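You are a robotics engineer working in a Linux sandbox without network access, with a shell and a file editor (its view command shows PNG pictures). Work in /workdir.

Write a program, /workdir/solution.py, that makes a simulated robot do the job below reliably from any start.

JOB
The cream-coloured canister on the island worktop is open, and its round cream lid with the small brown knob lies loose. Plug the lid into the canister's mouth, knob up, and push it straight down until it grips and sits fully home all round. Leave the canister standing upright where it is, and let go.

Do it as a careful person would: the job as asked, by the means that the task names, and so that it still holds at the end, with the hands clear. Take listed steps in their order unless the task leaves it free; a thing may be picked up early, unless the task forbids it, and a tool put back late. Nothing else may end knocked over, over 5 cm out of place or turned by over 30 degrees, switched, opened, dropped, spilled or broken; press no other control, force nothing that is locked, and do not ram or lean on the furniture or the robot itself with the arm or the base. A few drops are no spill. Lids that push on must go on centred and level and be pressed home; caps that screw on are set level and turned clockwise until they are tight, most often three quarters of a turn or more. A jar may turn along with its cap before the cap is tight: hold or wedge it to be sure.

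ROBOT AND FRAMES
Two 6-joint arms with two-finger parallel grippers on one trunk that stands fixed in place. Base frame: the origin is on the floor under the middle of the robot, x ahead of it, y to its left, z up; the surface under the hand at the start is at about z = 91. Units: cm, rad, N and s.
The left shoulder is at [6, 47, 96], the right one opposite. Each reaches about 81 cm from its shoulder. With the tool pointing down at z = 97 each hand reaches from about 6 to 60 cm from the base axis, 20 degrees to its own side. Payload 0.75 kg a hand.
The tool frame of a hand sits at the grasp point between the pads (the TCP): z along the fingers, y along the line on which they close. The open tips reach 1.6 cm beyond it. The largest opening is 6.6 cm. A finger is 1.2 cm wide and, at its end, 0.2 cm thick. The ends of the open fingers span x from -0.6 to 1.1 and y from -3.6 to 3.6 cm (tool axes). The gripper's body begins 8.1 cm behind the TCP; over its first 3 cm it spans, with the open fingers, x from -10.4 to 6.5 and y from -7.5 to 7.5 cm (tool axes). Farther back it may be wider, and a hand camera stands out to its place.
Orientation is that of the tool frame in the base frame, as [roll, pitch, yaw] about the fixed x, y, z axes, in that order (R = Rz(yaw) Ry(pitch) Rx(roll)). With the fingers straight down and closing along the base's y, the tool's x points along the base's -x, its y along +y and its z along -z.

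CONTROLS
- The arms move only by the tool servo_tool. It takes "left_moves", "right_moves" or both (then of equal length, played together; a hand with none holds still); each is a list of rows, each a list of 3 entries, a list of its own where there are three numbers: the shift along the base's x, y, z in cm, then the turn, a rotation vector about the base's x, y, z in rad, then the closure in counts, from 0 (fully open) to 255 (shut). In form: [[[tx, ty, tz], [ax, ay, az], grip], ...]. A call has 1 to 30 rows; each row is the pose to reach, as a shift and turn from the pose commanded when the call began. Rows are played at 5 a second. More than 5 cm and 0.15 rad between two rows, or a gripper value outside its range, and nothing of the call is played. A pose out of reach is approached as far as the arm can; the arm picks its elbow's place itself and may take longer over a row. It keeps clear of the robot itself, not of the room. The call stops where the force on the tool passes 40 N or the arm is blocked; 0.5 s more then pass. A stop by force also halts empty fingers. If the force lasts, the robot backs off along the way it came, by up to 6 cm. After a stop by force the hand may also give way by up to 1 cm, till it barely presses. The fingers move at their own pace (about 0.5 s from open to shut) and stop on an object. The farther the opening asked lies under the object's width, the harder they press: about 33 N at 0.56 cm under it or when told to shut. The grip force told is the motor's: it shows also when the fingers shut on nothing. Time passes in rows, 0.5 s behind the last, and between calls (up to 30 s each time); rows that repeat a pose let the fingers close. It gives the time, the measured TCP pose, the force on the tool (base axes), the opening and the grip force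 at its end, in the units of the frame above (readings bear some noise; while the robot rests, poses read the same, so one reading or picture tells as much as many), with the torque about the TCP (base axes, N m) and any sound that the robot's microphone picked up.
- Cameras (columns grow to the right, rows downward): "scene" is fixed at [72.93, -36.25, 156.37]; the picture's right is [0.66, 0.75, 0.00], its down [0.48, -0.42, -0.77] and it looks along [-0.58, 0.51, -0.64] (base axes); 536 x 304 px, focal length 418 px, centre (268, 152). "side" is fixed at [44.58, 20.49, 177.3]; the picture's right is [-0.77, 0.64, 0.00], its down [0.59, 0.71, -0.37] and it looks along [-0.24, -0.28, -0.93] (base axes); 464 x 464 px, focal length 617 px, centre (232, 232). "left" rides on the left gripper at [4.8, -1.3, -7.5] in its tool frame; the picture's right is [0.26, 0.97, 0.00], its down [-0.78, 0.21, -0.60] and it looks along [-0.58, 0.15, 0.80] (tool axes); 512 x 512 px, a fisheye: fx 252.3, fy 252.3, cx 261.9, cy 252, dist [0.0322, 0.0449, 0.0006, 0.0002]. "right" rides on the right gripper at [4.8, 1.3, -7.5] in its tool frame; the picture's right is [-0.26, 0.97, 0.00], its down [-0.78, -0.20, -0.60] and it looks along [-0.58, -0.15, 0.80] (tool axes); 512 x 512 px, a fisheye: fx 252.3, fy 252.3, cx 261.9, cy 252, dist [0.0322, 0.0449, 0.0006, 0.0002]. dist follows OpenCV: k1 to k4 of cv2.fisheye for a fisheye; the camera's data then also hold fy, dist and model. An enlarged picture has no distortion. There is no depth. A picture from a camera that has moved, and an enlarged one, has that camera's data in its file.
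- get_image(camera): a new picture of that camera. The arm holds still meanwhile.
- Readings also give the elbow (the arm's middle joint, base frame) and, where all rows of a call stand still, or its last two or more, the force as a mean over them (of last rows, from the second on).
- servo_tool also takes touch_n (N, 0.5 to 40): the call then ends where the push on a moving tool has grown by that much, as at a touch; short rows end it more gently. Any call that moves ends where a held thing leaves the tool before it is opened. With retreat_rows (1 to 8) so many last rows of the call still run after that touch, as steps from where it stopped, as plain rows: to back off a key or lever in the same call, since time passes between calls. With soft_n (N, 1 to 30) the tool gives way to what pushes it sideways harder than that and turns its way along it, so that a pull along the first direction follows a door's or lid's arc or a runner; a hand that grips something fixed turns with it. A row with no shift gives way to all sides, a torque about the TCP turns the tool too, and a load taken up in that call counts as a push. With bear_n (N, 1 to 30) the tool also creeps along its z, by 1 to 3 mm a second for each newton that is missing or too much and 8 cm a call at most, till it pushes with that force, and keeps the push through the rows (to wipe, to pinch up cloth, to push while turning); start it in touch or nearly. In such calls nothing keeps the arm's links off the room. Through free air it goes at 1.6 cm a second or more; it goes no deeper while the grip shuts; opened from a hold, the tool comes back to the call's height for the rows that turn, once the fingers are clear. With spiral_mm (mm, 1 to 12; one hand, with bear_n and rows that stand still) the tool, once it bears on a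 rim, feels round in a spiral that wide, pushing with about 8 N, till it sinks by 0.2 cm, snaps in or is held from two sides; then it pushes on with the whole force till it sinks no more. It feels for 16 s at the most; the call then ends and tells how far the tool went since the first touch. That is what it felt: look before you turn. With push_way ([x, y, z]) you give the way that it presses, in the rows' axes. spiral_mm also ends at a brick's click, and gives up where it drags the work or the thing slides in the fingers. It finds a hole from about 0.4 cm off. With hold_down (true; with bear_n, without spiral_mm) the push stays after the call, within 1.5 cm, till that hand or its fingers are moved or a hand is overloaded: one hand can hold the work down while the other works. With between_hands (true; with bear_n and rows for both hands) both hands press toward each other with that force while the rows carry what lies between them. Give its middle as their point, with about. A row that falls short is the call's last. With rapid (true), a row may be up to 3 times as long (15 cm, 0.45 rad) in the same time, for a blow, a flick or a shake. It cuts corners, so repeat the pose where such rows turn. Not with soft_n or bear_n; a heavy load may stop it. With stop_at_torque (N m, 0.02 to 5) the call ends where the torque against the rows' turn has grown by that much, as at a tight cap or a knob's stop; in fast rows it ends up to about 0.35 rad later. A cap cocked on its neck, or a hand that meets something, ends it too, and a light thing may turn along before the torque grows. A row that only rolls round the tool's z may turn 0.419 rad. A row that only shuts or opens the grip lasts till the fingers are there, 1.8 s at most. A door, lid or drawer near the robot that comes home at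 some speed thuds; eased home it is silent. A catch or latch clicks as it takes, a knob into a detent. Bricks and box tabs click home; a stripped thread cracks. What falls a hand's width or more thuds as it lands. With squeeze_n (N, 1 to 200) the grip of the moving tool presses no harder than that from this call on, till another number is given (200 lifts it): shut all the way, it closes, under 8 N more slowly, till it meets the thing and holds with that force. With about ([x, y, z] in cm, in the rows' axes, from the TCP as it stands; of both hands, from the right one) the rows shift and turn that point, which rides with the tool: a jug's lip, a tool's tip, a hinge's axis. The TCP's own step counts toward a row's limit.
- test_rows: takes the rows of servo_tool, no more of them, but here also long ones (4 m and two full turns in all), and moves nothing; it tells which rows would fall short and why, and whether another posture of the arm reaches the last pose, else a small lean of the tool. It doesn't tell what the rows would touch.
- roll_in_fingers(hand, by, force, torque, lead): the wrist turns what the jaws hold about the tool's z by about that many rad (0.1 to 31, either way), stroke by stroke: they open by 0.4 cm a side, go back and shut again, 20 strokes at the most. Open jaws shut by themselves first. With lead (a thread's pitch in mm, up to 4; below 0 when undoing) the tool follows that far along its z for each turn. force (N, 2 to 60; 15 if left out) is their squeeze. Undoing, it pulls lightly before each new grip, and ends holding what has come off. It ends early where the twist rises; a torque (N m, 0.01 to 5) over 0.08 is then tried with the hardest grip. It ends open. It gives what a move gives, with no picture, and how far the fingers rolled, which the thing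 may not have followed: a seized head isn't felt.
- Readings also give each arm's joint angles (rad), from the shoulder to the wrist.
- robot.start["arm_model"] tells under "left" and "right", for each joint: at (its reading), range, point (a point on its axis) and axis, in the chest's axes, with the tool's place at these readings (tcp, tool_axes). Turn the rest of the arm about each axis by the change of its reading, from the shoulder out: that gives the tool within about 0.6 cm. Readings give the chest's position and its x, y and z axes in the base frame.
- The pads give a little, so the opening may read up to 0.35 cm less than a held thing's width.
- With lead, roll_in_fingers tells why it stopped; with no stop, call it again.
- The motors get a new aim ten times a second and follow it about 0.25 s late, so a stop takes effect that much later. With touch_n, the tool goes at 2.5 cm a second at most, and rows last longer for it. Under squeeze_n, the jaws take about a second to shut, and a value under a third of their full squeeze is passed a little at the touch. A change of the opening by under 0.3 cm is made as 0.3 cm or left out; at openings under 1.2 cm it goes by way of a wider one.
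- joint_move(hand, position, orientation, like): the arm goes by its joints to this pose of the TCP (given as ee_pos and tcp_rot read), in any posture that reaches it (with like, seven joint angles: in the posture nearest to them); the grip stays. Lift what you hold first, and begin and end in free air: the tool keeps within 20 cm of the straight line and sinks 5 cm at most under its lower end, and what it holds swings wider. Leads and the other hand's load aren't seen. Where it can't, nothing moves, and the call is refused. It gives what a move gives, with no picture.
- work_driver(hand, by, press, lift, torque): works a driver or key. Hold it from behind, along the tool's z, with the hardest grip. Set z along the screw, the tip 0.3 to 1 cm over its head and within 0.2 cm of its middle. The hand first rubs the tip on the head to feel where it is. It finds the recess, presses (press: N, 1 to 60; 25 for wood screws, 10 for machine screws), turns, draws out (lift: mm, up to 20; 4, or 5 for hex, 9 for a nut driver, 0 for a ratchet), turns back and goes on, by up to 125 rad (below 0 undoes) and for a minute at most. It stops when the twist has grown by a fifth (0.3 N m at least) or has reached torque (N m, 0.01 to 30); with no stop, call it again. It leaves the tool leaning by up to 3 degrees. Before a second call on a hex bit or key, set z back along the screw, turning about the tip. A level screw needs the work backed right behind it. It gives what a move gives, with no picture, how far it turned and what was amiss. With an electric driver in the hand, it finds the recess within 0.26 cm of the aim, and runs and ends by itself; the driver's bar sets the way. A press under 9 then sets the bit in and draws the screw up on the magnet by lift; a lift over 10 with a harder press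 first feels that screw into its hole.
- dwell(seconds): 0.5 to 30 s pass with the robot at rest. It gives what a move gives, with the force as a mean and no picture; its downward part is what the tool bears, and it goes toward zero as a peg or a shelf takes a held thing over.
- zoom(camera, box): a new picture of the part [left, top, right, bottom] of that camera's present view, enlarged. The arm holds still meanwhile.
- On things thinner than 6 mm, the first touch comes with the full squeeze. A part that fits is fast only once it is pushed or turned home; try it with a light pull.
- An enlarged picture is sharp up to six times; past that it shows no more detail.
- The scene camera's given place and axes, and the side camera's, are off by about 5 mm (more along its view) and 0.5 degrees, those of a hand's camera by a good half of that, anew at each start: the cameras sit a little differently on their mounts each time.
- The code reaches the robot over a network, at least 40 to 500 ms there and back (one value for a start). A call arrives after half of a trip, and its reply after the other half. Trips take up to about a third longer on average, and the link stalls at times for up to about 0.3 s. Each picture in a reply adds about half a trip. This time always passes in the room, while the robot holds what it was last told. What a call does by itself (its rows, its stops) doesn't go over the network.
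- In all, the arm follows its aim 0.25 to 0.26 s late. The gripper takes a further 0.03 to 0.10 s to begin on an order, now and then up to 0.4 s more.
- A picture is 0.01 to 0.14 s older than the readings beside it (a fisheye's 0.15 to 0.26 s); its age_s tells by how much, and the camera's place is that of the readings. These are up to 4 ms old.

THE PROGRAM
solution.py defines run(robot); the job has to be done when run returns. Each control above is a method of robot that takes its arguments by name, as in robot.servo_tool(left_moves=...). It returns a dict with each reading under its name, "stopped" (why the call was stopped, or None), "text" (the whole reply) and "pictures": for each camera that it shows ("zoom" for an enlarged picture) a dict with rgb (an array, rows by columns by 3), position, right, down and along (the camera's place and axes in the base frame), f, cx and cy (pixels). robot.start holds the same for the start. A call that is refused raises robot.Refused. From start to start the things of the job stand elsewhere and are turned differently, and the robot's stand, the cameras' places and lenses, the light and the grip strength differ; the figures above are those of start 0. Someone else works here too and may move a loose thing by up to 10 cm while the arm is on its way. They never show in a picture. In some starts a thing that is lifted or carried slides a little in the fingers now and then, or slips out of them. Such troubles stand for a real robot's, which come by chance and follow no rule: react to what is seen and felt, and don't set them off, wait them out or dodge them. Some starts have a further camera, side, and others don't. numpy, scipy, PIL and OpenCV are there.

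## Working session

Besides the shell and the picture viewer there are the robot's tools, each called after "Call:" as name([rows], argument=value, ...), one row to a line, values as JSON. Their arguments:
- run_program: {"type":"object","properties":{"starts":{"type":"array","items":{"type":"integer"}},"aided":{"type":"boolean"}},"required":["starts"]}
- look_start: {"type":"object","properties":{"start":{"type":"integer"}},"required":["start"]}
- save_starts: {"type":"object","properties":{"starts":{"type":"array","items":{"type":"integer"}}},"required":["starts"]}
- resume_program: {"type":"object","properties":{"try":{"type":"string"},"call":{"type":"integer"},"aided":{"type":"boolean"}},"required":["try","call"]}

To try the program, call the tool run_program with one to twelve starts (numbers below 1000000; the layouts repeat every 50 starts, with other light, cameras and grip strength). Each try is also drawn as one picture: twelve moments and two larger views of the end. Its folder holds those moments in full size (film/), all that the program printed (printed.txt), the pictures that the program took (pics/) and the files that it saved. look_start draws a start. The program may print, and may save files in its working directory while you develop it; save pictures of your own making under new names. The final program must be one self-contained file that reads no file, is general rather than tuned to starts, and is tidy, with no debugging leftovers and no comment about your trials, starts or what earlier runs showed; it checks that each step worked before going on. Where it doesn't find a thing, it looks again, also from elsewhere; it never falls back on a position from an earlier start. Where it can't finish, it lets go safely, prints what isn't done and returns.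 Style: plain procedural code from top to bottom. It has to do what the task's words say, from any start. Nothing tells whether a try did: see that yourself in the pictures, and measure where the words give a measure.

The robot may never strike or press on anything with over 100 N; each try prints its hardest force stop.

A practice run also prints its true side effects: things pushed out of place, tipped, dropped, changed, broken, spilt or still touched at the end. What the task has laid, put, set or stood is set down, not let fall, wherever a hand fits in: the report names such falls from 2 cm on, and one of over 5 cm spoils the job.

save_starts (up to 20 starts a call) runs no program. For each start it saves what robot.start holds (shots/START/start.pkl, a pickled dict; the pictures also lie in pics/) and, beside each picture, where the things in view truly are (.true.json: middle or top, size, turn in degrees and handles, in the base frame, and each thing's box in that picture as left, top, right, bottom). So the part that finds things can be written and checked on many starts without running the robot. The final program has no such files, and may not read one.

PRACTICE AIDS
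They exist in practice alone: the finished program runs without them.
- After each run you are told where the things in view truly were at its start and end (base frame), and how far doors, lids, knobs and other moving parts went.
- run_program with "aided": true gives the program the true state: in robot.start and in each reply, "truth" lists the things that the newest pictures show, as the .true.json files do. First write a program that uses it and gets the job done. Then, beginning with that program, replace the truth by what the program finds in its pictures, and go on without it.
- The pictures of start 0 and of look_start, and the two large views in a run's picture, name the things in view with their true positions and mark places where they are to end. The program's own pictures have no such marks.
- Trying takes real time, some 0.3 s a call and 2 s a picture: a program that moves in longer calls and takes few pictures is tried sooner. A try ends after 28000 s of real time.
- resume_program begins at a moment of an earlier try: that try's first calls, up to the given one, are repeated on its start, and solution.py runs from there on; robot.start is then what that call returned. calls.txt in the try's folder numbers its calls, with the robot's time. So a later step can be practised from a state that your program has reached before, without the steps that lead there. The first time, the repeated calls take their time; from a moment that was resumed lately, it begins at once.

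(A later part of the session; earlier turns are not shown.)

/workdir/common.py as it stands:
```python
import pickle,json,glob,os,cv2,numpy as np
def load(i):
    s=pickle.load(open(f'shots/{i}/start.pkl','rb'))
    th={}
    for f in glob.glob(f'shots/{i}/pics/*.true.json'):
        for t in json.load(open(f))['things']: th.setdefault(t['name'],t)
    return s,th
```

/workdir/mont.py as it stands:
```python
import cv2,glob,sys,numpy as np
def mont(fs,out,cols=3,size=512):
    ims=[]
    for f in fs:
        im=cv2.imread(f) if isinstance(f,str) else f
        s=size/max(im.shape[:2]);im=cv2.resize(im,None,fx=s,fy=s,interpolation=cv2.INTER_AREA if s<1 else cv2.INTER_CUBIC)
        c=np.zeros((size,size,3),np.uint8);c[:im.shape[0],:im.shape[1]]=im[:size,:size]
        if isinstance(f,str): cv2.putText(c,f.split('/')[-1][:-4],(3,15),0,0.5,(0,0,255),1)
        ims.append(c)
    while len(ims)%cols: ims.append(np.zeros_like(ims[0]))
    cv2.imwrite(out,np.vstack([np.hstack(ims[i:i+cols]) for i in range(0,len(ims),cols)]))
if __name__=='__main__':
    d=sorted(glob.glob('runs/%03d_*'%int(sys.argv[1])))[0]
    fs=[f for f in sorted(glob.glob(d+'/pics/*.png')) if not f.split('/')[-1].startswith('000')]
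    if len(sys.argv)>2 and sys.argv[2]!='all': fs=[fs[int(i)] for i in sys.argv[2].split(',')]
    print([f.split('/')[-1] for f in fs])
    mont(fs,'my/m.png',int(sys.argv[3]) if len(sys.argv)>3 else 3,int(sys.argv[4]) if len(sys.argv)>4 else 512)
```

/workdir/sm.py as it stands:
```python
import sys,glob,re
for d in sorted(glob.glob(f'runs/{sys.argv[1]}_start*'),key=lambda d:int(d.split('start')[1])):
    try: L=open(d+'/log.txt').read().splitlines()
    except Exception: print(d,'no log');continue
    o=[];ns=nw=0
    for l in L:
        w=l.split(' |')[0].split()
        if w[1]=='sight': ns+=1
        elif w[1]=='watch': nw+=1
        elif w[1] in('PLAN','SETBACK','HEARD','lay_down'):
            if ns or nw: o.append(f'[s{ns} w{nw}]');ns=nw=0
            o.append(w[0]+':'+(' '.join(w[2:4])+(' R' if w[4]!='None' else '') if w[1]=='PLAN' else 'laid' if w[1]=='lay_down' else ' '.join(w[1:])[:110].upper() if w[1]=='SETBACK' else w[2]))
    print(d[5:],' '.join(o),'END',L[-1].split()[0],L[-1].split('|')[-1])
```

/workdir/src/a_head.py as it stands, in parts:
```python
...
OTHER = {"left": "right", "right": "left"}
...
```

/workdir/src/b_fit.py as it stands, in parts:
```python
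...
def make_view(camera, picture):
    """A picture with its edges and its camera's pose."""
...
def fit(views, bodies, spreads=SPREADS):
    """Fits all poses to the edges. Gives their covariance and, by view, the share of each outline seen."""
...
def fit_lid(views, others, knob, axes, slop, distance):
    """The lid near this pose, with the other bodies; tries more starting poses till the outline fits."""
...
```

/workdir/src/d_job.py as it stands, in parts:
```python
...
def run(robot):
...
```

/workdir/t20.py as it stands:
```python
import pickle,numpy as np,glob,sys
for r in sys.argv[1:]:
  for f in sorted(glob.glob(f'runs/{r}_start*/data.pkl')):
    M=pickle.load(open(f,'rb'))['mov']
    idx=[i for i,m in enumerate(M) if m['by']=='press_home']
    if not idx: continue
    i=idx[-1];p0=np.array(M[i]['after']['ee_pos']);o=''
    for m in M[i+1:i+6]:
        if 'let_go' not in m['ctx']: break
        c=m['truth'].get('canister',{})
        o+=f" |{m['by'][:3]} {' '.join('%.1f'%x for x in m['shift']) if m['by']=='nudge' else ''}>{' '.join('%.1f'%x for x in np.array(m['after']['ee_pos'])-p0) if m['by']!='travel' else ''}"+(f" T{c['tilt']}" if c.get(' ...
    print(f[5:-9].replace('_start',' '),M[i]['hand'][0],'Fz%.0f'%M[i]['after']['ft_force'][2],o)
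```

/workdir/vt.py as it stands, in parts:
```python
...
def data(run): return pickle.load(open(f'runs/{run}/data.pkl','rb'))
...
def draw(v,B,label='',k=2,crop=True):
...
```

```bash
cd /workdir && python3 sm.py 019 | cut -c1-200; python3 t20.py 019; head -45 runs/019_start278/log.txt | cut -c1-170; echo; head -40 runs/019_start268/log.txt | cut -c1-170; cat t10.py vt.py
```

```text
019_start249 4:right 52 [s4 w0] 32:SETBACK A MOVE WAS STOPPED: STOPPED IN ROW 7 (RIGHT HAND): THE HELD THING LEFT THE TOOL; THE COMMANDED POSE IS 41:right 46 [s4 w7] 102:snap END 116  L[52.4, -25.7, 1
019_start250 4:right 52 [s4 w8] 74:snap END 88  L[41.3, -8.8, 105.3]/0 C[41.3, -8.8]/0
019_start252 4:left 64 [s4 w7] 78:snap END 93  L[45.0, -9.6, 105.3]/0 C[45.0, -9.6]/0
019_start255 4:right 52 [s5 w0] 30:SETBACK A MOVE WAS STOPPED: STOPPED IN ROW 9 (RIGHT HAND): THE HELD THING LEFT THE TOOL; THE COMMANDED POSE IS 41:right 40 [s4 w0] 59:SETBACK A MOVE WAS STOPPED: STO
019_start256 5:left 46 [s4 w9] 100:snap END 118  L[39.3, -4.0, 105.2]/0 C[39.3, -4.0]/0
019_start261 5:left 40 R [s4 w0] 53:laid 62:right 46 [s6 w7] 144:snap END 159  L[38.1, -14.6, 105.3]/0 C[38.1, -14.6]/0
019_start268 6:left 40 R [s6 w0] 74:laid 85:right 52 [s4 w0] 120:SETBACK THE HAND'S CAMERA DOES NOT SHOW THE LID ['FETCH', 'GRASP', 'G', 'SIGHT_LID'] 132:right 52 [s3 w0] 157:SETBACK THE HAND'S CAMERA
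019_start271 4:right 52 [s4 w8] 82:snap END 95  L[53.8, -6.5, 105.3]/0 C[53.8, -6.5]/0
019_start278 4:left 46 [s5 w4] 58:SETBACK THE LID AND THE CANISTER ARE NOT WHERE THEY SHOULD BE ['LOWER_ONTO_RIM', 'G', 'WATCH'] [s0 w6] 110:SETBACK THE LID AND THE CANISTER ARE NOT WHERE THEY SHOULD 
019_start280 17:left 58 [s4 w7] 98:snap END 114  L[39.2, -9.7, 105.3]/0 C[39.2, -9.7]/0
019_start283 4:right 58 [s4 w9] 89:snap END 104  L[59.3, -18.1, 105.2]/0 C[59.3, -18.2]/0
019_start294 4:left 40 [s5 w10] 74:snap END 96  L[41.4, 3.4, 105.3]/0 C[41.4, 3.4]/0
019 249 r Fz16  |set >-0.1 0.1 -0.1 |nud -0.2 -0.1 2.1>-0.4 -0.1 -0.1 |nud 0.3 0.2 0.9>-0.3 0.1 0.4 |nud 0.2 0.0 0.6>-0.1 0.1 0.9 |set >-0.0 0.2 1.0
019 250 r Fz17  |set >0.0 0.1 0.0 |nud -0.1 -0.1 2.4>-0.3 -0.2 -0.3 |nud 0.4 0.3 1.4>0.1 0.0 0.5 |nud -0.1 0.1 0.5>0.1 0.2 1.0 |set >0.1 0.3 1.2
019 252 l Fz13  |set >-0.0 0.0 -0.0 |nud -0.1 0.2 2.3>-0.1 0.3 -0.2 |nud 0.1 -0.2 1.2>0.3 0.2 0.7 |set >0.3 0.1 0.9 |tra >
019 255 r Fz17  |set >-0.1 0.2 -0.0 T1 |nud -0.1 -0.1 1.8>-0.4 -0.0 -0.0 |nud 0.2 0.3 1.0>-0.1 0.1 0.8 |set >-0.1 0.1 0.8 |tra >
019 256 l Fz15  |set >0.4 0.3 0.1 |nud -0.2 0.3 2.5>-0.1 0.5 0.1 |nud 1.1 -0.5 -1.4>0.5 0.1 0.1 |nud -0.5 0.5 2.7>0.5 0.2 0.6 |nud -0.0 0.2 0.6>0.4 0.3 1.0
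019 261 r Fz19  |set >-0.3 0.3 0.0 T1 |nud -0.1 -0.1 2.2>-0.4 0.1 0.1 |nud -0.1 0.4 0.9>-0.3 0.1 0.4 |nud 0.1 0.3 0.7>-0.3 0.4 0.7 |set >-0.3 0.4 0.9
019 271 r Fz13  |set >-0.2 0.3 -0.1 |nud -0.2 -0.2 2.4>-0.5 0.2 -0.0 |nud 0.2 0.2 1.0>-0.3 0.2 0.6 |set >-0.4 0.3 0.7 |tra >
019 280 l Fz14  |set >0.1 0.1 -0.2 |nud -0.1 0.2 2.3>0.1 0.3 -0.2 |nud 0.0 -0.2 1.1>0.0 0.2 0.1 |nud 0.1 -0.1 0.6>0.1 0.1 0.5 |set >0.1 0.0 0.7
019 283 r Fz16  |set >-0.3 0.5 -0.0 |nud -0.2 -0.1 2.4>-0.3 0.0 0.0 |nud -0.1 0.8 1.1>-0.4 0.5 0.3 |nud 0.0 -0.0 0.6>-0.3 0.7 0.8 |set >-0.3 0.7 0.9
019 294 l Fz17  |set >0.0 0.0 0.0 |nud 0.1 -0.1 1.3>-0.3 0.2 -0.1 |nud 0.3 -0.5 0.0>0.0 -0.2 0.2 |nud -0.4 0.7 3.1>0.1 -0.0 0.9 |set >0.1 -0.0 1.0
1 rise left [26.5, 11.9, 115.15] F [-5.0, 5.8, -7.9] w 6.61  | L[45.0, 12.0, 93.2]/0 C[39.8, -3.0]/0
1 rise right [27.1, -10.35, 115.1] F [-6.2, -6.8, -8.9] w 6.61  | L[45.0, 12.0, 93.2]/0 C[39.8, -3.0]/0
2 spot_lid ['scene'] [44.6 12.2 94.8] 97/98/0/0 | L[45.0, 12.0, 93.2]/0 C[39.8, -3.0]/0
4  fit_can [ 40.1  -2.6 104.5] [ 39.86  -2.76 104.5 ] [('scene', 1)] | L[45.0, 12.0, 93.2]/0 C[39.8, -3.0]/0
4 PLAN left 46 None 58 | L[45.0, 12.0, 93.2]/0 C[39.8, -3.0]/0
4 rise right [27.12, -10.35, 115.12] F [-4.0, -4.6, -5.2] w 6.61  | L[45.0, 12.0, 93.2]/0 C[39.8, -3.0]/0
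8 rise left [26.52, 11.92, 115.15] F [0.2, -0.1, 0.3] w 6.61  | L[45.0, 12.0, 93.2]/0 C[39.8, -3.0]/0
12 spot_lid ['scene'] [44.6 12.2 94.8] 97/97/0/0 | L[45.0, 12.0, 93.2]/0 C[39.8, -3.0]/0
12  fit_can [ 40.1  -2.6 104.5] [ 39.86  -2.76 104.5 ] [('scene', 1)] | L[45.0, 12.0, 93.2]/0 C[39.8, -3.0]/0
15 approach left [40.31, 14.76, 102.89] F [-0.2, -2.1, 7.0] w 6.61  | L[45.0, 12.0, 93.2]/0 C[39.8, -3.0]/0
16  sight [ 4.15 -2.62 -7.22] 95/90/0/0 fing 0.99 | L[45.0, 12.0, 93.2]/0 C[39.8, -3.0]/0
20  sight [ 1.98 -0.58 -2.94] 99/81/0/0 fing 0.99 | L[45.0, 12.0, 93.2]/0 C[39.8, -3.0]/0
23  sight [ 0.72 -0.14 -0.85] 99/79/0/0 fing 0.99 | L[45.0, 12.0, 93.2]/0 C[39.8, -3.0]/0
26  sight [ 0.1  -0.    0.24] 73/79/0/0 fing 0.99 | L[45.0, 12.0, 93.2]/0 C[39.8, -3.0]/0
29  sight [-0.02 -0.13  0.12] 98/78/0/0 fing 0.99 | L[45.0, 12.0, 93.2]/0 C[39.8, -3.0]/0
31 set_grip left [44.81, 12.64, 95.68] F [-4.7, 7.1, -1.1] w 2.01  | L[45.1, 12.1, 93.2]/0 C[39.8, -3.0]/0
34 rise left [44.81, 12.6, 113.66] F [9.4, -9.4, 0.5] w 2.01  | L[45.3, 12.3, 111.2]/1 C[39.8, -3.0]/0
35  fit_can [ 40.1  -2.6 104.5] [ 39.75  -2.99 104.5 ] [('scene', 1)] | L[45.2, 12.3, 111.2]/1 C[39.8, -3.0]/0
37 rise right [32.08, -42.15, 118.58] F [3.0, 1.3, 2.0] w 6.61  | L[40.1, 9.7, 110.8]/1 C[39.8, -3.0]/0
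42  fit_can [ 39.8  -3.  104.5] [ 39.63  -2.97 104.5 ] [('right', 0), ('scene', 1)] | L[40.0, 9.7, 110.8]/1 C[39.8, -3.0]/0
46 carry_over left [39.03, -2.24, 115.22] F [-10.3, 17.8, -12.1] w 2.01  | L[39.3, -2.7, 112.4]/0 C[39.8, -3.0]/0
47  watch gap 5.68 off 0.54 lean 0.1 err [ 0.01 -0.07  0.08] 38/68/98/96 | L[39.3, -2.7, 112.3]/0 C[39.8, -3.0]/0
50  watch gap 2.55 off 0.09 lean 0.2 err [-0.05 -0.07  0.05] 32/63/94/90 | L[39.8, -3.0, 109.2]/0 C[39.8, -3.0]/0
53  watch gap 1.69 off 0.08 lean 0.5 err [-0.   -0.02 -0.01] 36/63/99/92 | L[39.8, -2.9, 108.4]/1 C[39.8, -3.0]/0
56  watch gap 0.87 off 0.09 lean 0.5 err [-0.07 -0.1  -0.13] 39/58/99/92 | L[39.8, -2.9, 107.7]/1 C[39.8, -3.0]/0
58 SETBACK the lid and the canister are not where they should be ['lower_onto_rim', 'g', 'watch'] | L[39.9, -2.9, 107.2]/1 C[39.8, -3.0]/0
62 rise left [39.62, -2.19, 113.98] F [-6.7, 8.8, -10.3] w 2.01  | L[39.8, -2.7, 111.2]/1 C[39.8, -3.0]/0
62 rise right [28.49, -17.41, 119.56] F [-0.8, 0.1, 1.9] w 6.61  | L[39.8, -2.7, 111.2]/1 C[39.8, -3.0]/0
63  fit_can [ 39.7  -2.2 104.5] None [('scene', 0)] | L[39.9, -2.7, 111.3]/1 C[39.8, -3.0]/0
63  fit_can [ 26.1 -32.  104.5] None [('scene', 0)] | L[39.9, -2.7, 111.3]/2 C[39.8, -3.0]/0
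63  fit_can [ 70.2 -16.9 104.5] None [('scene', 0)] | L[39.9, -2.7, 111.3]/2 C[39.8, -3.0]/0
63  fit_can [ 32.7  -5.  104.5] None [('scene', 0)] | L[39.9, -2.7, 111.3]/2 C[39.8, -3.0]/0
63 rise right [28.49, -17.41, 119.54] F [-0.6, 0.1, 0.8] w 6.61  | L[39.9, -2.7, 111.3]/2 C[39.8, -3.0]/0
68 rise left [39.68, -2.15, 114.21] F [-2.9, 5.5, -5.6] w 2.01  | L[39.9, -2.7, 111.4]/2 C[39.8, -3.0]/0
73  fit_can [ 40.1  -2.6 104.5] [ 39.87  -2.75 104.5 ] [('scene', 1)] | L[40.4, 35.9, 111.6]/2 C[39.8, -3.0]/0
77 rise right [32.25, -41.87, 118.03] F [1.6, 0.2, -1.9] w 6.61  | L[39.9, 10.3, 110.7]/0 C[39.8, -3.0]/0
82  fit_can [ 39.9  -2.8 104.5] [ 39.63  -2.92 104.5 ] [('right', 0), ('scene', 1)] | L[39.9, 10.2, 110.8]/0 C[39.8, -3.0]/0
85 carry_over left [39.61, -2.56, 113.92] F [-11.5, 17.6, -11.3] w 2.01  | L[39.8, -2.9, 111.1]/1 C[39.8, -3.0]/0
86  watch gap 4.41 off 0.06 lean 1.6 err [-0.01 -0.04  0.01] 40/66/97/93 | L[39.8, -3.0, 111.1]/1 C[39.8, -3.0]/0
91  watch gap 2.52 off 0.13 lean 0.3 err [-0.01 -0.04  0.02] 35/65/96/93 | L[39.7, -2.9, 109.2]/0 C[39.8, -3.0]/0
94  watch gap 1.35 off 0.04 lean 0.1 err [-0.04 -0.1  -0.05] 39/64/99/92 | L[39.8, -2.9, 108.1]/0 C[39.8, -3.0]/0
97  watch gap 0.70 off 0.12 lean 0.3 err [-0.11 -0.16 -0.2 ] 43/55/0/92 | L[39.8, -2.8, 107.6]/0 C[39.8, -3.0]/0
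102  watch gap 0.48 off 0.20 lean 0.4 err [-0.07 -0.17 -0.32] 39/55/0/92 | L[39.7, -2.9, 107.5]/1 C[39.8, -3.0]/0
107  watch gap 0.67 off 0.07 lean 0.2 err [-0.03 -0.18 -0.23] 37/50/0/89 | L[39.9, -2.8, 107.6]/0 C[39.8, -3.0]/0
110 SETBACK the lid and the canister are not where they should be ['lower_onto_rim', 'g', 'watch'] | L[39.8, -2.9, 107.3]/0 C[39.8, -3.0]/0

1 rise left [27.45, 9.53, 115.13] F [-2.0, 1.0, -3.4] w 6.6  | L[55.0, 7.0, 93.2]/0 C[47.4, -9.3]/0
1 rise right [30.33, -18.34, 115.16] F [-0.8, 0.4, 0.1] w 6.6  | L[55.0, 7.0, 93.2]/0 C[47.4, -9.3]/0
3 spot_lid ['scene'] [54.5  7.  94.9] 95/97/0/0 | L[55.0, 7.0, 93.2]/0 C[47.4, -9.3]/0
6  fit_can [ 47.1  -9.2 104.5] [ 46.72  -9.25 104.5 ] [('scene', 1)] | L[55.0, 7.0, 93.2]/0 C[47.4, -9.3]/0
6 PLAN left 40 [47.6  7.3 95.7] 162 | L[55.0, 7.0, 93.2]/0 C[47.4, -9.3]/0
6 rise right [30.34, -18.35, 115.17] F [-0.5, 0.9, 0.2] w 6.6  | L[55.0, 7.0, 93.2]/0 C[47.4, -9.3]/0
13 rise left [27.43, 9.55, 115.13] F [-2.8, 3.0, -2.5] w 6.6  | L[55.0, 7.0, 93.2]/0 C[47.4, -9.3]/0
17 spot_lid ['scene'] [54.5  7.  94.9] 95/97/0/0 | L[55.0, 7.0, 93.2]/0 C[47.4, -9.3]/0
17  fit_can [ 47.1  -9.2 104.5] [ 46.72  -9.25 104.5 ] [('scene', 1)] | L[55.0, 7.0, 93.2]/0 C[47.4, -9.3]/0
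22 approach left [51.33, 9.86, 102.06] F [9.0, -4.8, 4.6] w 6.6  | L[55.0, 7.0, 93.2]/0 C[47.4, -9.3]/0
24  sight [ 3.49 -3.47 -5.23] 86/91/0/0 fing 0.97 | L[55.0, 7.0, 93.2]/0 C[47.4, -9.3]/0
29  sight [ 1.26 -1.21 -3.3 ] 87/90/0/0 fing 0.97 | L[55.0, 7.0, 93.2]/0 C[47.4, -9.3]/0
33  sight [ 0.34 -0.22 -0.96] 94/85/0/0 fing 0.97 | L[55.0, 7.0, 93.2]/0 C[47.4, -9.3]/0
38  sight [0.02 0.05 0.28] 97/76/0/0 fing 0.97 | L[55.0, 7.0, 93.2]/0 C[47.4, -9.3]/0
43  sight [-0.29 -0.04 -0.29] 90/74/0/0 fing 0.97 | L[55.0, 7.0, 93.2]/0 C[47.4, -9.3]/0
48  sight [ 0.05 -0.06 -0.08] 93/75/0/0 fing 0.97 | L[55.0, 7.0, 93.2]/0 C[47.4, -9.3]/0
51 set_grip left [54.55, 6.73, 96.56] F [-9.4, 8.7, -0.5] w 1.96  | L[55.2, 7.1, 93.2]/0 C[47.4, -9.3]/0
51  fit_can [ 47.1  -9.6 104.5] [ 46.72  -9.3  104.5 ] [('scene', 1)] | L[55.2, 7.1, 93.2]/0 C[47.4, -9.3]/0
67 set_grip left [47.73, 7.35, 96.22] F [-4.2, 5.0, 5.1] w 3.46  | L[48.3, 7.6, 93.2]/0 C[47.4, -9.3]/0
72 set_grip left [47.77, 7.28, 97.44] F [3.9, -4.2, -5.4] w 6.57  | L[48.3, 7.6, 93.2]/0 C[47.4, -9.3]/0
74 let_go left [44.99, 9.99, 105.28] F [12.5, -13.0, 0.2] w 6.57  | L[48.3, 7.6, 93.2]/0 C[47.4, -9.3]/0
74 lay_down left [44.99, 9.99, 105.28] F [12.5, -13.0, 0.2] w 6.57  | L[48.3, 7.6, 93.2]/0 C[47.4, -9.3]/0
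76 rise left [44.95, 10.06, 113.53] F [-4.9, 3.5, -9.2] w 6.57  | L[48.3, 7.6, 93.2]/0 C[47.4, -9.3]/0
81 rise left [32.39, 42.12, 119.94] F [9.6, -2.5, 8.6] w 6.57  | L[48.3, 7.6, 93.2]/0 C[47.4, -9.3]/0
81 rise right [31.96, -42.08, 118.53] F [1.1, 0.4, -0.1] w 6.6  | L[48.3, 7.6, 93.2]/0 C[47.4, -9.3]/0
82 spot_lid ['scene'] [47.8  7.6 94.8] 92/95/0/0 | L[48.3, 7.6, 93.2]/0 C[47.4, -9.3]/0
85  fit_can [ 47.1  -9.2 104.5] [ 46.72  -9.25 104.5 ] [('scene', 1)] | L[48.3, 7.6, 93.2]/0 C[47.4, -9.3]/0
85 PLAN right 52 None 60 | L[48.3, 7.6, 93.2]/0 C[47.4, -9.3]/0
85 rise left [32.32, 42.15, 119.88] F [7.6, -2.4, 6.0] w 6.57  | L[48.3, 7.6, 93.2]/0 C[47.4, -9.3]/0
85 rise right [31.95, -42.08, 118.53] F [0.6, -0.7, 1.3] w 6.6  | L[48.3, 7.6, 93.2]/0 C[47.4, -9.3]/0
94 spot_lid ['scene'] [47.8  7.6 94.8] 91/94/0/0 | L[48.3, 7.6, 93.2]/0 C[47.4, -9.3]/0
94  fit_can [ 47.1  -9.6 104.5] [ 46.72  -9.29 104.5 ] [('scene', 1)] | L[48.3, 7.6, 93.2]/0 C[47.4, -9.3]/0
99 approach right [42.92, 5.49, 101.16] F [-2.0, -1.5, 4.4] w 6.6  | L[48.3, 7.6, 93.2]/0 C[47.4, -9.3]/0
100  sight [ 5.94  0.19 -6.56] 88/74/0/0 fing 0.92 | L[48.3, 7.6, 93.2]/0 C[47.4, -9.3]/0
105  sight [ 2.4   1.02 -2.45] 84/58/0/0 fing 0.92 | L[48.3, 7.6, 93.2]/0 C[47.4, -9.3]/0
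108  sight [ 0.79  0.37 -0.83] 49/55/0/0 fing 0.92 | L[48.3, 7.6, 93.2]/0 C[47.4, -9.3]/0
114  sight [ 0.1  -0.02  0.27] 19/71/0/0 fing 0.92 | L[48.3, 7.6, 93.2]/0 C[47.4, -9.3]/0
120 SETBACK the hand's camera does not show the lid ['fetch', 'grasp', 'g', 'sight_lid'] | L[48.3, 7.6, 93.2]/0 C[47.4, -9.3]/0
124 rise left [32.07, 42.21, 119.94] F [2.4, -0.2, 1.2] w 6.57  | L[48.3, 7.6, 93.2]/0 C[47.4, -9.3]/0
128 rise right [44.36, 0.11, 112.96] F [5.1, 6.8, -2.5] w 6.6  | L[48.3, 7.6, 93.2]/0 C[47.4, -9.3]/0
from vt import *
import sys
D=data(sys.argv[1]);ts=[float(x) for x in sys.argv[2:]]
ims=[]
for t in ts:
    rs=[r for r in D['rec'] if r['kind']=='lid' and abs(r['t']-t)<0.8]
    if not rs: print('none',t);continue
    r=rs[0]
    for pv in r['views']:
        lens=dict(pv['lens'],rgb=cv2.imdecode(pv['lens']['rgb'],1))
        v=make_view(pv['camera'],lens);v.update({k:pv[k] for k in('place','axes','believed','slop')})
        print(t,r['t'],len(rs),pv['camera'],r['args'][0].round(1),r['out'][0]['lid']['place'].round(1),{k:round(x,2) for k,x in r['out'][2][0].items()})
        ims.append(draw(v,r['out'][0],f"{t:.0f} {pv['camera']}",k=1,crop=False))
cv2.imwrite('my/m.png',np.vstack([np.hstack(ims[i:i+3]+[np.zeros_like(ims[0])]*(3-len(ims[i:i+3]))) for i in range(0,len(ims),3)]))
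import glob,pickle,time
for _f in ('a_head','b_fit','b_find'): exec(open(f'/workdir/src/{_f}.py').read())
from mont import mont
from common import load
def data(run): return pickle.load(open(f'runs/{run}/data.pkl','rb'))
FIX=[.5,.5,.5,.01,.01,.01];HANDS=[1,1,1,.06,.06,.06]
_mv=make_view
def mv(p,slop):
    v=_mv("x",p);v["slop"]=np.array(slop,float);return v
COL=dict(knob=(255,0,0),lid=(0,0,255),mouth=(0,255,0),wall=(0,200,255),**dict.fromkeys(FINGERS,(255,0,255)))
def draw(v,B,label='',k=2,crop=True):
    im=cv2.resize(v['lens']['rgb'][:,:,::-1],None,fx=k,fy=k,interpolation=cv2.INTER_CUBIC);al=[]
    for name,b,P,u,n in contours(v,B):
        o,c=nearest_edges(v,name,u,n,1.0);al.append(u)
        for q,oo,cc in zip(u,o,c):
            cv2.circle(im,tuple((((q+.5)*k-.5)*16).round().astype(int)),28 if (cc>.4 and abs(oo)<1.2) else 8,COL[name],-1,cv2.LINE_AA,4)
    if crop and al:
        al=np.concatenate(al)*k;lo=np.maximum(al.min(0)-30,0).astype(int);hi=(al.max(0)+30).astype(int);im=im[lo[1]:hi[1],lo[0]:hi[0]].copy()
    cv2.putText(im,label,(3,22),0,0.7,(0,0,255),2)
    return im
def tknob(d): return np.array(d['truth']['lid']['handles'][0])-[0,0,.05]
def tcan(d): return np.r_[d['truth']['canister']['centre'][:2],RIM_Z]
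```

View /workdir/runs/019_start268/film.png

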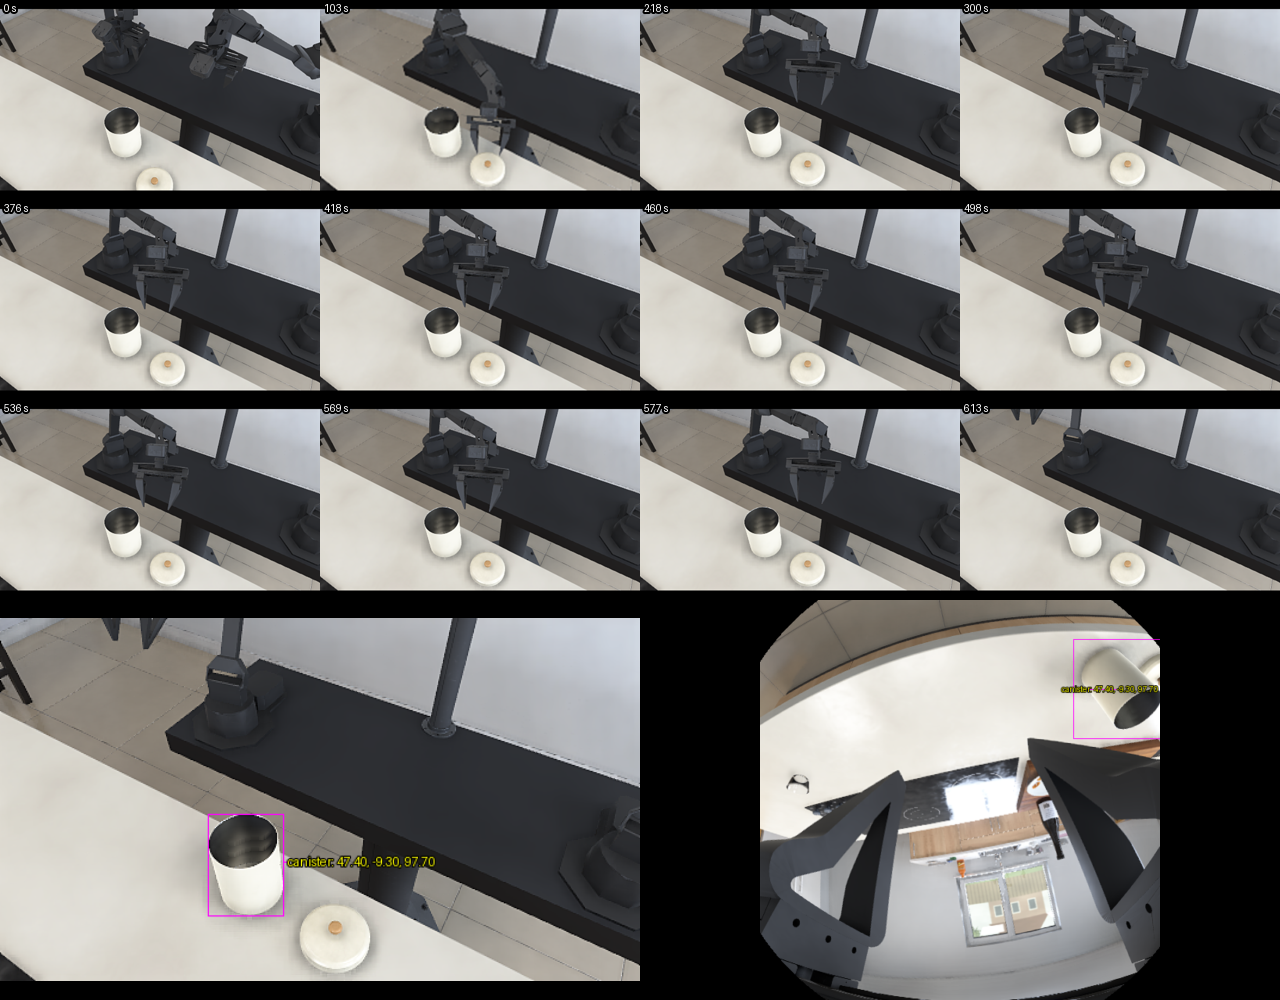

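```bash
cd /workdir && grep -B1 SETBACK runs/019_start268/log.txt | grep sight | cut -c1-70 | head -5; python3 t10.py 019_start268 100 105 108 114 120 157
```

```text
114  sight [ 0.1  -0.02  0.27] 19/71/0/0 fing 0.92 | L[48.3, 7.6, 93.2
120 SETBACK the hand's camera does not show the lid ['fetch', 'grasp',
153  sight [ 0.75  0.52 -0.76] 44/62/0/0 fing 0.92 | L[48.3, 7.6, 93.2
157 SETBACK the hand's camera does not show the lid ['fetch', 'grasp',
197  sight [0.22 0.16 0.29] 20/73/0/0 fing 0.92 | L[48.3, 7.6, 93.2]/0
100.0 100.1 1 right [47.8  7.6 94.8] [48.9  5.8 93.6] {'knob': np.float32(0.88), 'lid': np.float32(0.75), 'mouth': 0.0, 'wall': 0.0, 'one finger': 0.0, 'other finger': 0.0}
105.0 104.7 1 right [48.9  5.8 93.6] [49.   6.  93.8] {'knob': np.float32(0.85), 'lid': np.float32(0.58), 'mouth': 0.0, 'wall': 0.0, 'one finger': 0.0, 'other finger': 0.0}
108.0 108.3 1 right [49.   6.  93.8] [49.   6.1 93.9] {'knob': np.float32(0.49), 'lid': np.float32(0.55), 'mouth': 0.0, 'wall': 0.0, 'one finger': 0.0, 'other finger': 0.0}
114.0 114.2 1 right [49.   6.1 93.9] [49.1  6.1 94. ] {'knob': np.float32(0.2), 'lid': np.float32(0.72), 'mouth': 0.0, 'wall': 0.0, 'one finger': 0.0, 'other finger': 0.0}
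120.0 120.5 1 right [49.1  6.1 94. ] [49.1  6.1 94. ] {'knob': np.float32(0.24), 'lid': np.float32(0.54), 'mouth': 0.0, 'wall': 0.0, 'one finger': 0.0, 'other finger': 0.0}
157.0 157.2 1 right [49.1  6.  93.9] [49.1  6.1 94. ] {'knob': np.float32(0.21), 'lid': np.float32(0.53), 'mouth': 0.0, 'wall': 0.0, 'one finger': 0.0, 'other finger': 0.0}
```

View /workdir/my/m.png

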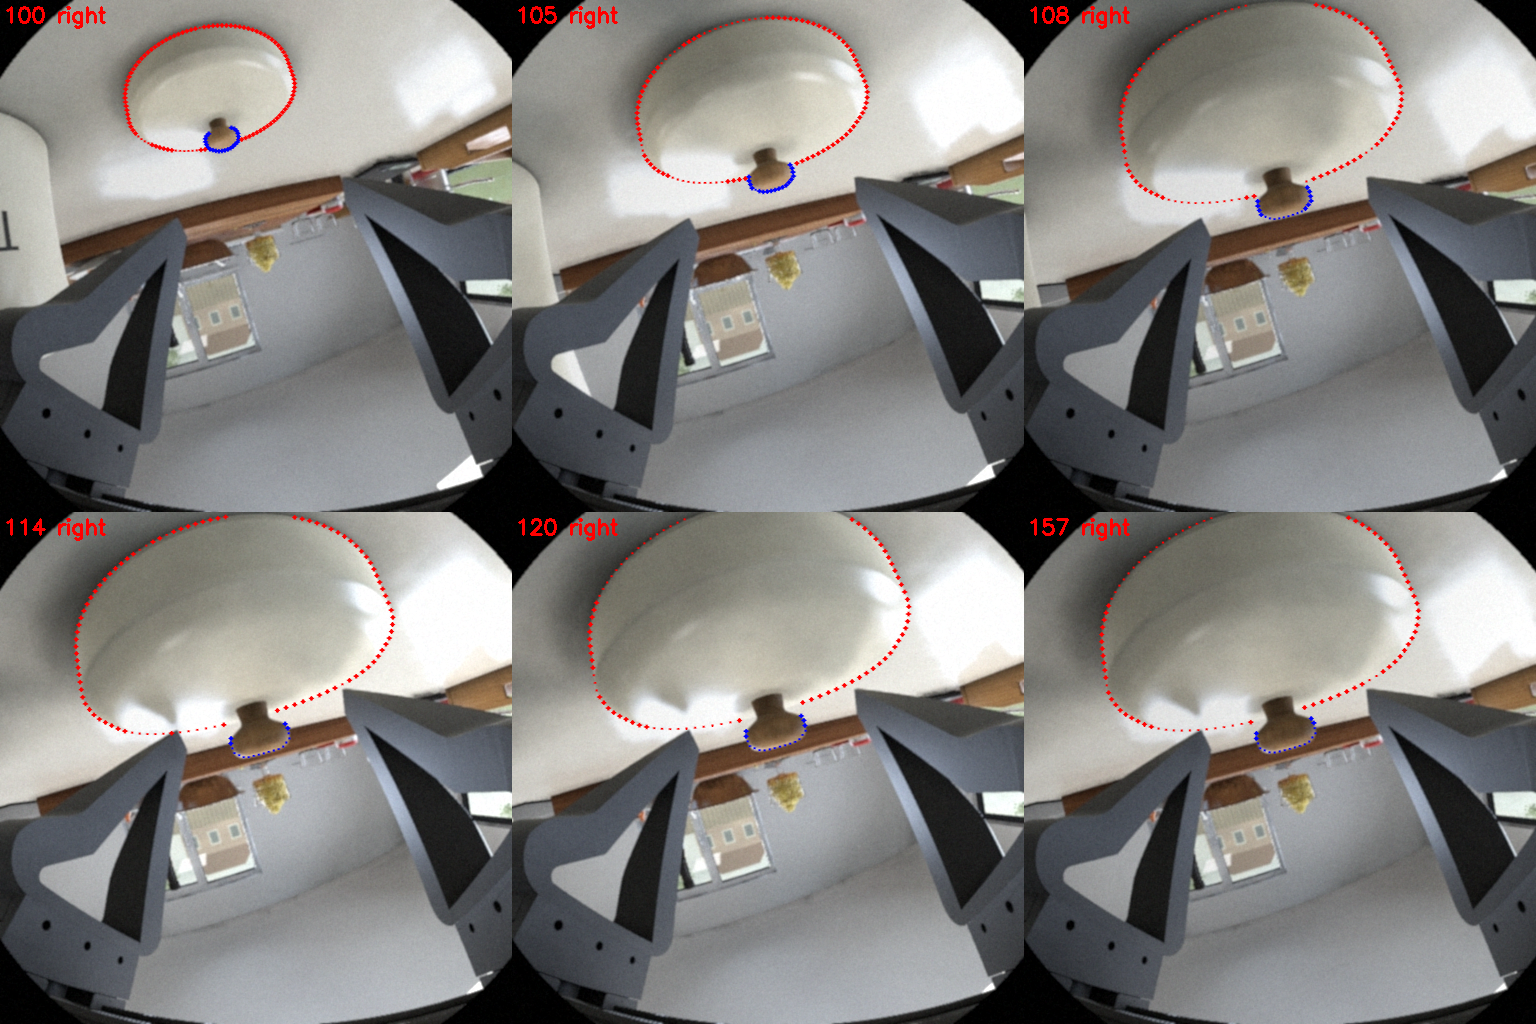

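```bash
cd /workdir && cat > t21.py <<'E'
from vt import *
import sys
def unpack(pv):
    v=make_view(pv['camera'],dict(pv['lens'],rgb=cv2.imdecode(pv['lens']['rgb'],1)));v.update({k:pv[k] for k in('place','axes','believed','slop')});return v
def pad(im,h=520,w=520):
    s=min(h/im.shape[0],w/im.shape[1]);im=cv2.resize(im,None,fx=s,fy=s);o=np.zeros((h,w,3),np.uint8);o[:im.shape[0],:im.shape[1]]=im[:h,:w];return o
def save(ims,n=3):
    ims=[pad(i) for i in ims];cv2.imwrite('my/m.png',np.vstack([np.hstack(ims[i:i+n]+[np.zeros_like(ims[0])]*(n-len(ims[i:i+n]))) for i in range(0,len(ims),n)]))
if __name__=='__main__':
    D=data('019_start278');ims=[]
    for t in (42,82):
        r=[r for r in D['rec'] if r['kind']=='can' and abs(r['t']-t)<0.8][0]
        V=[unpack(p) for p in r['views']];B={'can':r['out']}
        print(fit([dict(v) for v in V],{'can':dict(r['out'])},(1.0,))[1])
        ims+=[draw(v,B,str(t),k=1,crop=False) for v in V]
    for t in (58,110):
        r=[r for r in D['rec'] if r['kind']=='lid' and abs(r['t']-t)<0.8][0];print(r['out'][2])
        ims+=[draw(unpack(p),r['out'][0],str(t),k=1,crop=False) for p in r['views']]
    save(ims)
E
python3 t21.py; grep -h "fit_can.*\(left\|right\)', 0" runs/01[4-9]_*/log.txt /dev/null -H | cut -c1-140 | grep -v 278
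```

```text
[{'knob': 0.0, 'lid': 0.0, 'mouth': np.float32(0.96381426), 'wall': np.float32(0.29306307), 'one finger': 0.0, 'other finger': 0.0}, {'knob': 0.0, 'lid': 0.0, 'mouth': np.float32(0.90706134), 'wall': np.float32(0.47591072), 'one finger': 0.0, 'other finger': 0.0}]
[{'knob': 0.0, 'lid': 0.0, 'mouth': np.float32(0.96584314), 'wall': np.float32(0.17911331), 'one finger': 0.0, 'other finger': 0.0}, {'knob': 0.0, 'lid': 0.0, 'mouth': np.float32(0.971984), 'wall': np.float32(0.50676024), 'one finger': 0.0, 'other finger': 0.0}]
[{'knob': np.float32(0.42446217), 'lid': np.float32(0.4848555), 'mouth': 0.0, 'wall': np.float32(0.8848268), 'one finger': 0.0, 'other finger': 0.0}]
[{'knob': np.float32(0.40193254), 'lid': np.float32(0.48663157), 'mouth': 0.0, 'wall': np.float32(0.8929264), 'one finger': 0.0, 'other finger': 0.0}]
runs/017_start235/log.txt:56  fit_can [ 45.5 -25.3 104.5] [ 45.4  -25.29 104.5 ] [('left', 0), ('scene', 1), ('side', 1)] | L[45.5, -38.8, 1
runs/017_start241/log.txt:61  fit_can [ 61.5 -14.7 104.5] [ 61.31 -14.67 104.5 ] [('left', 0), ('scene', 1), ('side', 1)] | L[61.7, -27.3, 1
runs/018_start235/log.txt:159  fit_can [ 45.5 -25.3 104.5] [ 45.4  -25.29 104.5 ] [('left', 0), ('scene', 1), ('side', 1)] | L[45.6, -38.7, 
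runs/018_start241/log.txt:49  fit_can [ 55.5 -19.7 104.5] None [('left', 0), ('scene', 0), ('side', 0)] | L[55.5, -32.4, 111.9]/2 C[61.9, -1
runs/018_start241/log.txt:58  fit_can [ 61.5 -14.7 104.5] [ 61.17 -14.55 104.5 ] [('left', 0), ('scene', 1), ('side', 1)] | L[61.1, -26.9, 1
runs/018_start242/log.txt:96  fit_can [ 50.9  47.1 104.5] None [('left', 0)] | L[35.7, -36.2, 112.7]/2 C[44.4, -11.0]/0
runs/018_start242/log.txt:96  fit_can [ 72.3  21.9 104.5] None [('left', 0)] | L[35.6, -36.2, 112.7]/2 C[44.4, -11.0]/0
runs/018_start242/log.txt:96  fit_can [ 52.   22.6 104.5] None [('left', 0)] | L[35.6, -36.2, 112.7]/2 C[44.4, -11.0]/0
runs/018_start242/log.txt:101  fit_can [ 46.4  43.3 104.5] None [('left', 0)] | L[35.6, -36.2, 112.6]/2 C[44.4, -11.0]/0
runs/018_start242/log.txt:109  fit_can [ 46.2 -11.8 104.5] [ 44.43 -11.24 104.5 ] [('left', 0), ('scene', 1), ('side', 1)] | L[45.8, -25.0, 
```

View /workdir/my/m.png

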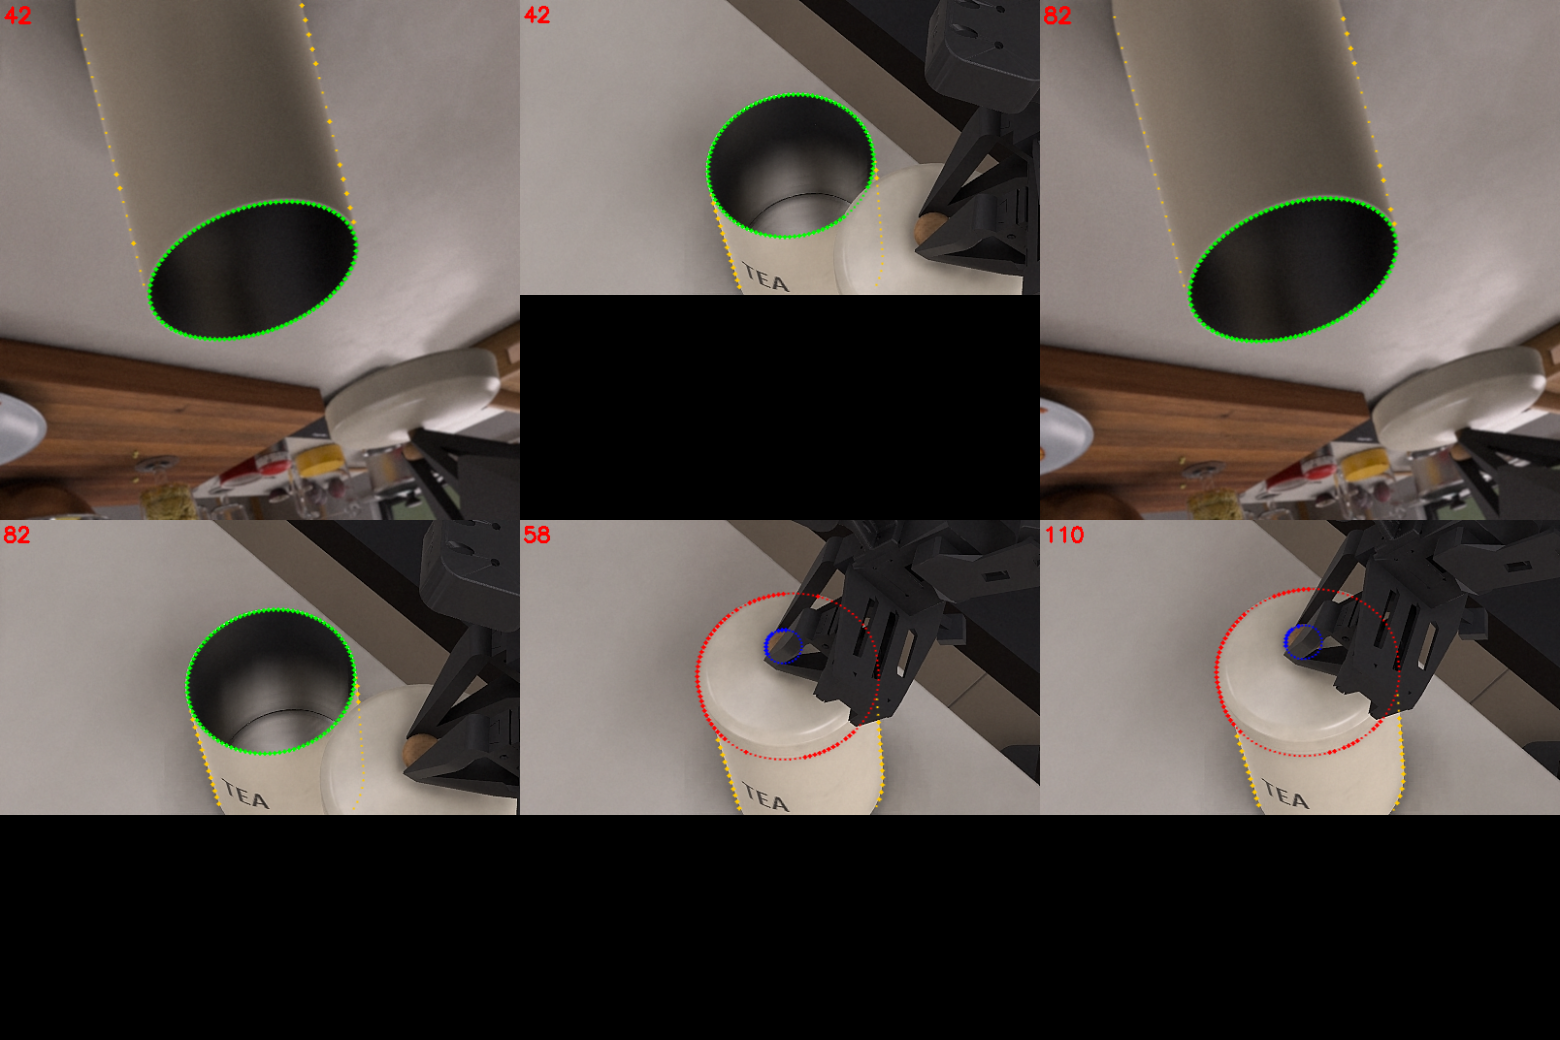

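```bash
cd /workdir && nproc && cat > t22.py <<'E'
from t21 import *
import multiprocessing as mp,os,zlib
cv2.setNumThreads(1)
def one(run):
    D=data(run);rng=np.random.default_rng(zlib.crc32(run.encode()));out=[]
    S=[r for r in D['rec'] if r['kind']=='lid' and not r['others'] and len(r['views'])==1 and r['views'][0]['camera'] in OTHER and 'dist' in r['views'][0]['lens']]
    for r in S:
        s=r['out'][2][0];out.append(('T',run,r['t'],r['args'][3],s['knob'],s['lid'],np.linalg.norm(r['out'][0]['lid']['place']-r['args'][0])))
    for r in [S[i] for i in rng.permutation(len(S))[:3]]:
        v=unpack(r['views'][0]);true=r['out'][0]['lid']['place']
        a=rng.uniform(0,6.28);k=true+rng.uniform(3,10)*np.array([np.cos(a),np.sin(a),0])
        B,_,seen=fit_lid([v],{},k,r['args'][1],r['args'][2],r['args'][3]);s=seen[0]
        out.append(('F' if np.linalg.norm(B['lid']['place']-true)>0.7 else 'R',run,r['t'],r['args'][3],s['knob'],s['lid'],np.linalg.norm(B['lid']['place']-k)))
    return out
if __name__=='__main__':
    runs=[d[5:-9] for d in sorted(glob.glob('runs/01[4-9]_start*/data.pkl'))]
    with mp.Pool(4) as P: R=sum(P.map(one,runs,1),[])
    pickle.dump(R,open('/tmp/sight.pkl','wb'))
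    for kind,rev in (('T',False),('F',True)):
        L=sorted([r for r in R if r[0]==kind],key=lambda r:r[5]+0.25*r[4],reverse=rev);print(kind,len(L))
        for r in [r for r in L if kind=='F' or 'start268' not in r[1] or r[2]<160][:16]: print('  %s t%.0f d%.0f knob %.2f lid %.2f moved %.2f'%r[1:])
    print('tracking moved',np.percentile([r[6] for r in R if r[0]=='T' and r[3]==0],[50,90,99,100]),'first',np.percentile([r[6] for r in R if r[0]=='T' and r[3]>0],[50,90,99,100]))
E
time OMP_NUM_THREADS=1 python3 t22.py
```

```text
2
T 568
  018_start235 t21 d3 knob 0.30 lid 0.05 moved 5.22
  019_start268 t157 d0 knob 0.21 lid 0.53 moved 0.07
  019_start268 t120 d0 knob 0.24 lid 0.54 moved 0.06
  014_start18 t135 d0 knob 0.30 lid 0.56 moved 0.24
  019_start268 t108 d0 knob 0.49 lid 0.55 moved 0.15
  014_start18 t139 d0 knob 0.47 lid 0.60 moved 0.06
  014_start18 t95 d0 knob 0.47 lid 0.60 moved 0.14
  019_start268 t153 d0 knob 0.45 lid 0.62 moved 0.13
  019_start261 t74 d3 knob 0.84 lid 0.52 moved 0.90
  018_start247 t30 d0 knob 0.20 lid 0.69 moved 0.06
  017_start247 t29 d0 knob 0.23 lid 0.69 moved 0.11
  019_start261 t84 d0 knob 0.94 lid 0.52 moved 0.07
  017_start247 t25 d0 knob 0.30 lid 0.68 moved 0.11
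  017_start245 t26 d0 knob 0.88 lid 0.54 moved 0.19
  018_start247 t26 d0 knob 0.31 lid 0.69 moved 0.12
  019_start261 t90 d0 knob 0.94 lid 0.53 moved 0.08
F 191
  018_start248 t25 d3 knob 0.00 lid 0.59 moved 5.12
  014_start2 t32 d0 knob 0.52 lid 0.44 moved 1.89
  019_start280 t33 d3 knob 0.59 lid 0.39 moved 2.64
  014_start9 t21 d3 knob 0.03 lid 0.50 moved 6.04
  015_start34 t94 d3 knob 0.51 lid 0.37 moved 4.58
  017_start245 t93 d3 knob 0.05 lid 0.46 moved 5.30
  019_start271 t29 d0 knob 0.42 lid 0.35 moved 2.07
  017_start248 t25 d3 knob 0.21 lid 0.39 moved 4.28
  015_start107 t67 d0 knob 0.58 lid 0.30 moved 2.41
  019_start249 t58 d0 knob 0.52 lid 0.30 moved 2.27
  014_start15 t39 d0 knob 0.00 lid 0.43 moved 2.12
  017_start241 t26 d0 knob 0.66 lid 0.26 moved 2.20
  019_start283 t21 d3 knob 0.00 lid 0.42 moved 5.79
  019_start252 t31 d0 knob 0.02 lid 0.42 moved 1.06
  018_start245 t91 d0 knob 0.02 lid 0.40 moved 1.87
  016_start229 t18 d3 knob 0.08 lid 0.38 moved 4.65
tracking moved [0.08060926 0.24334109 0.43659732 0.68687508] first [1.10840127 2.50310932 4.46369551 5.58858095]
real	1m52.639s
user	3m41.433s
sys	0m0.974s
```

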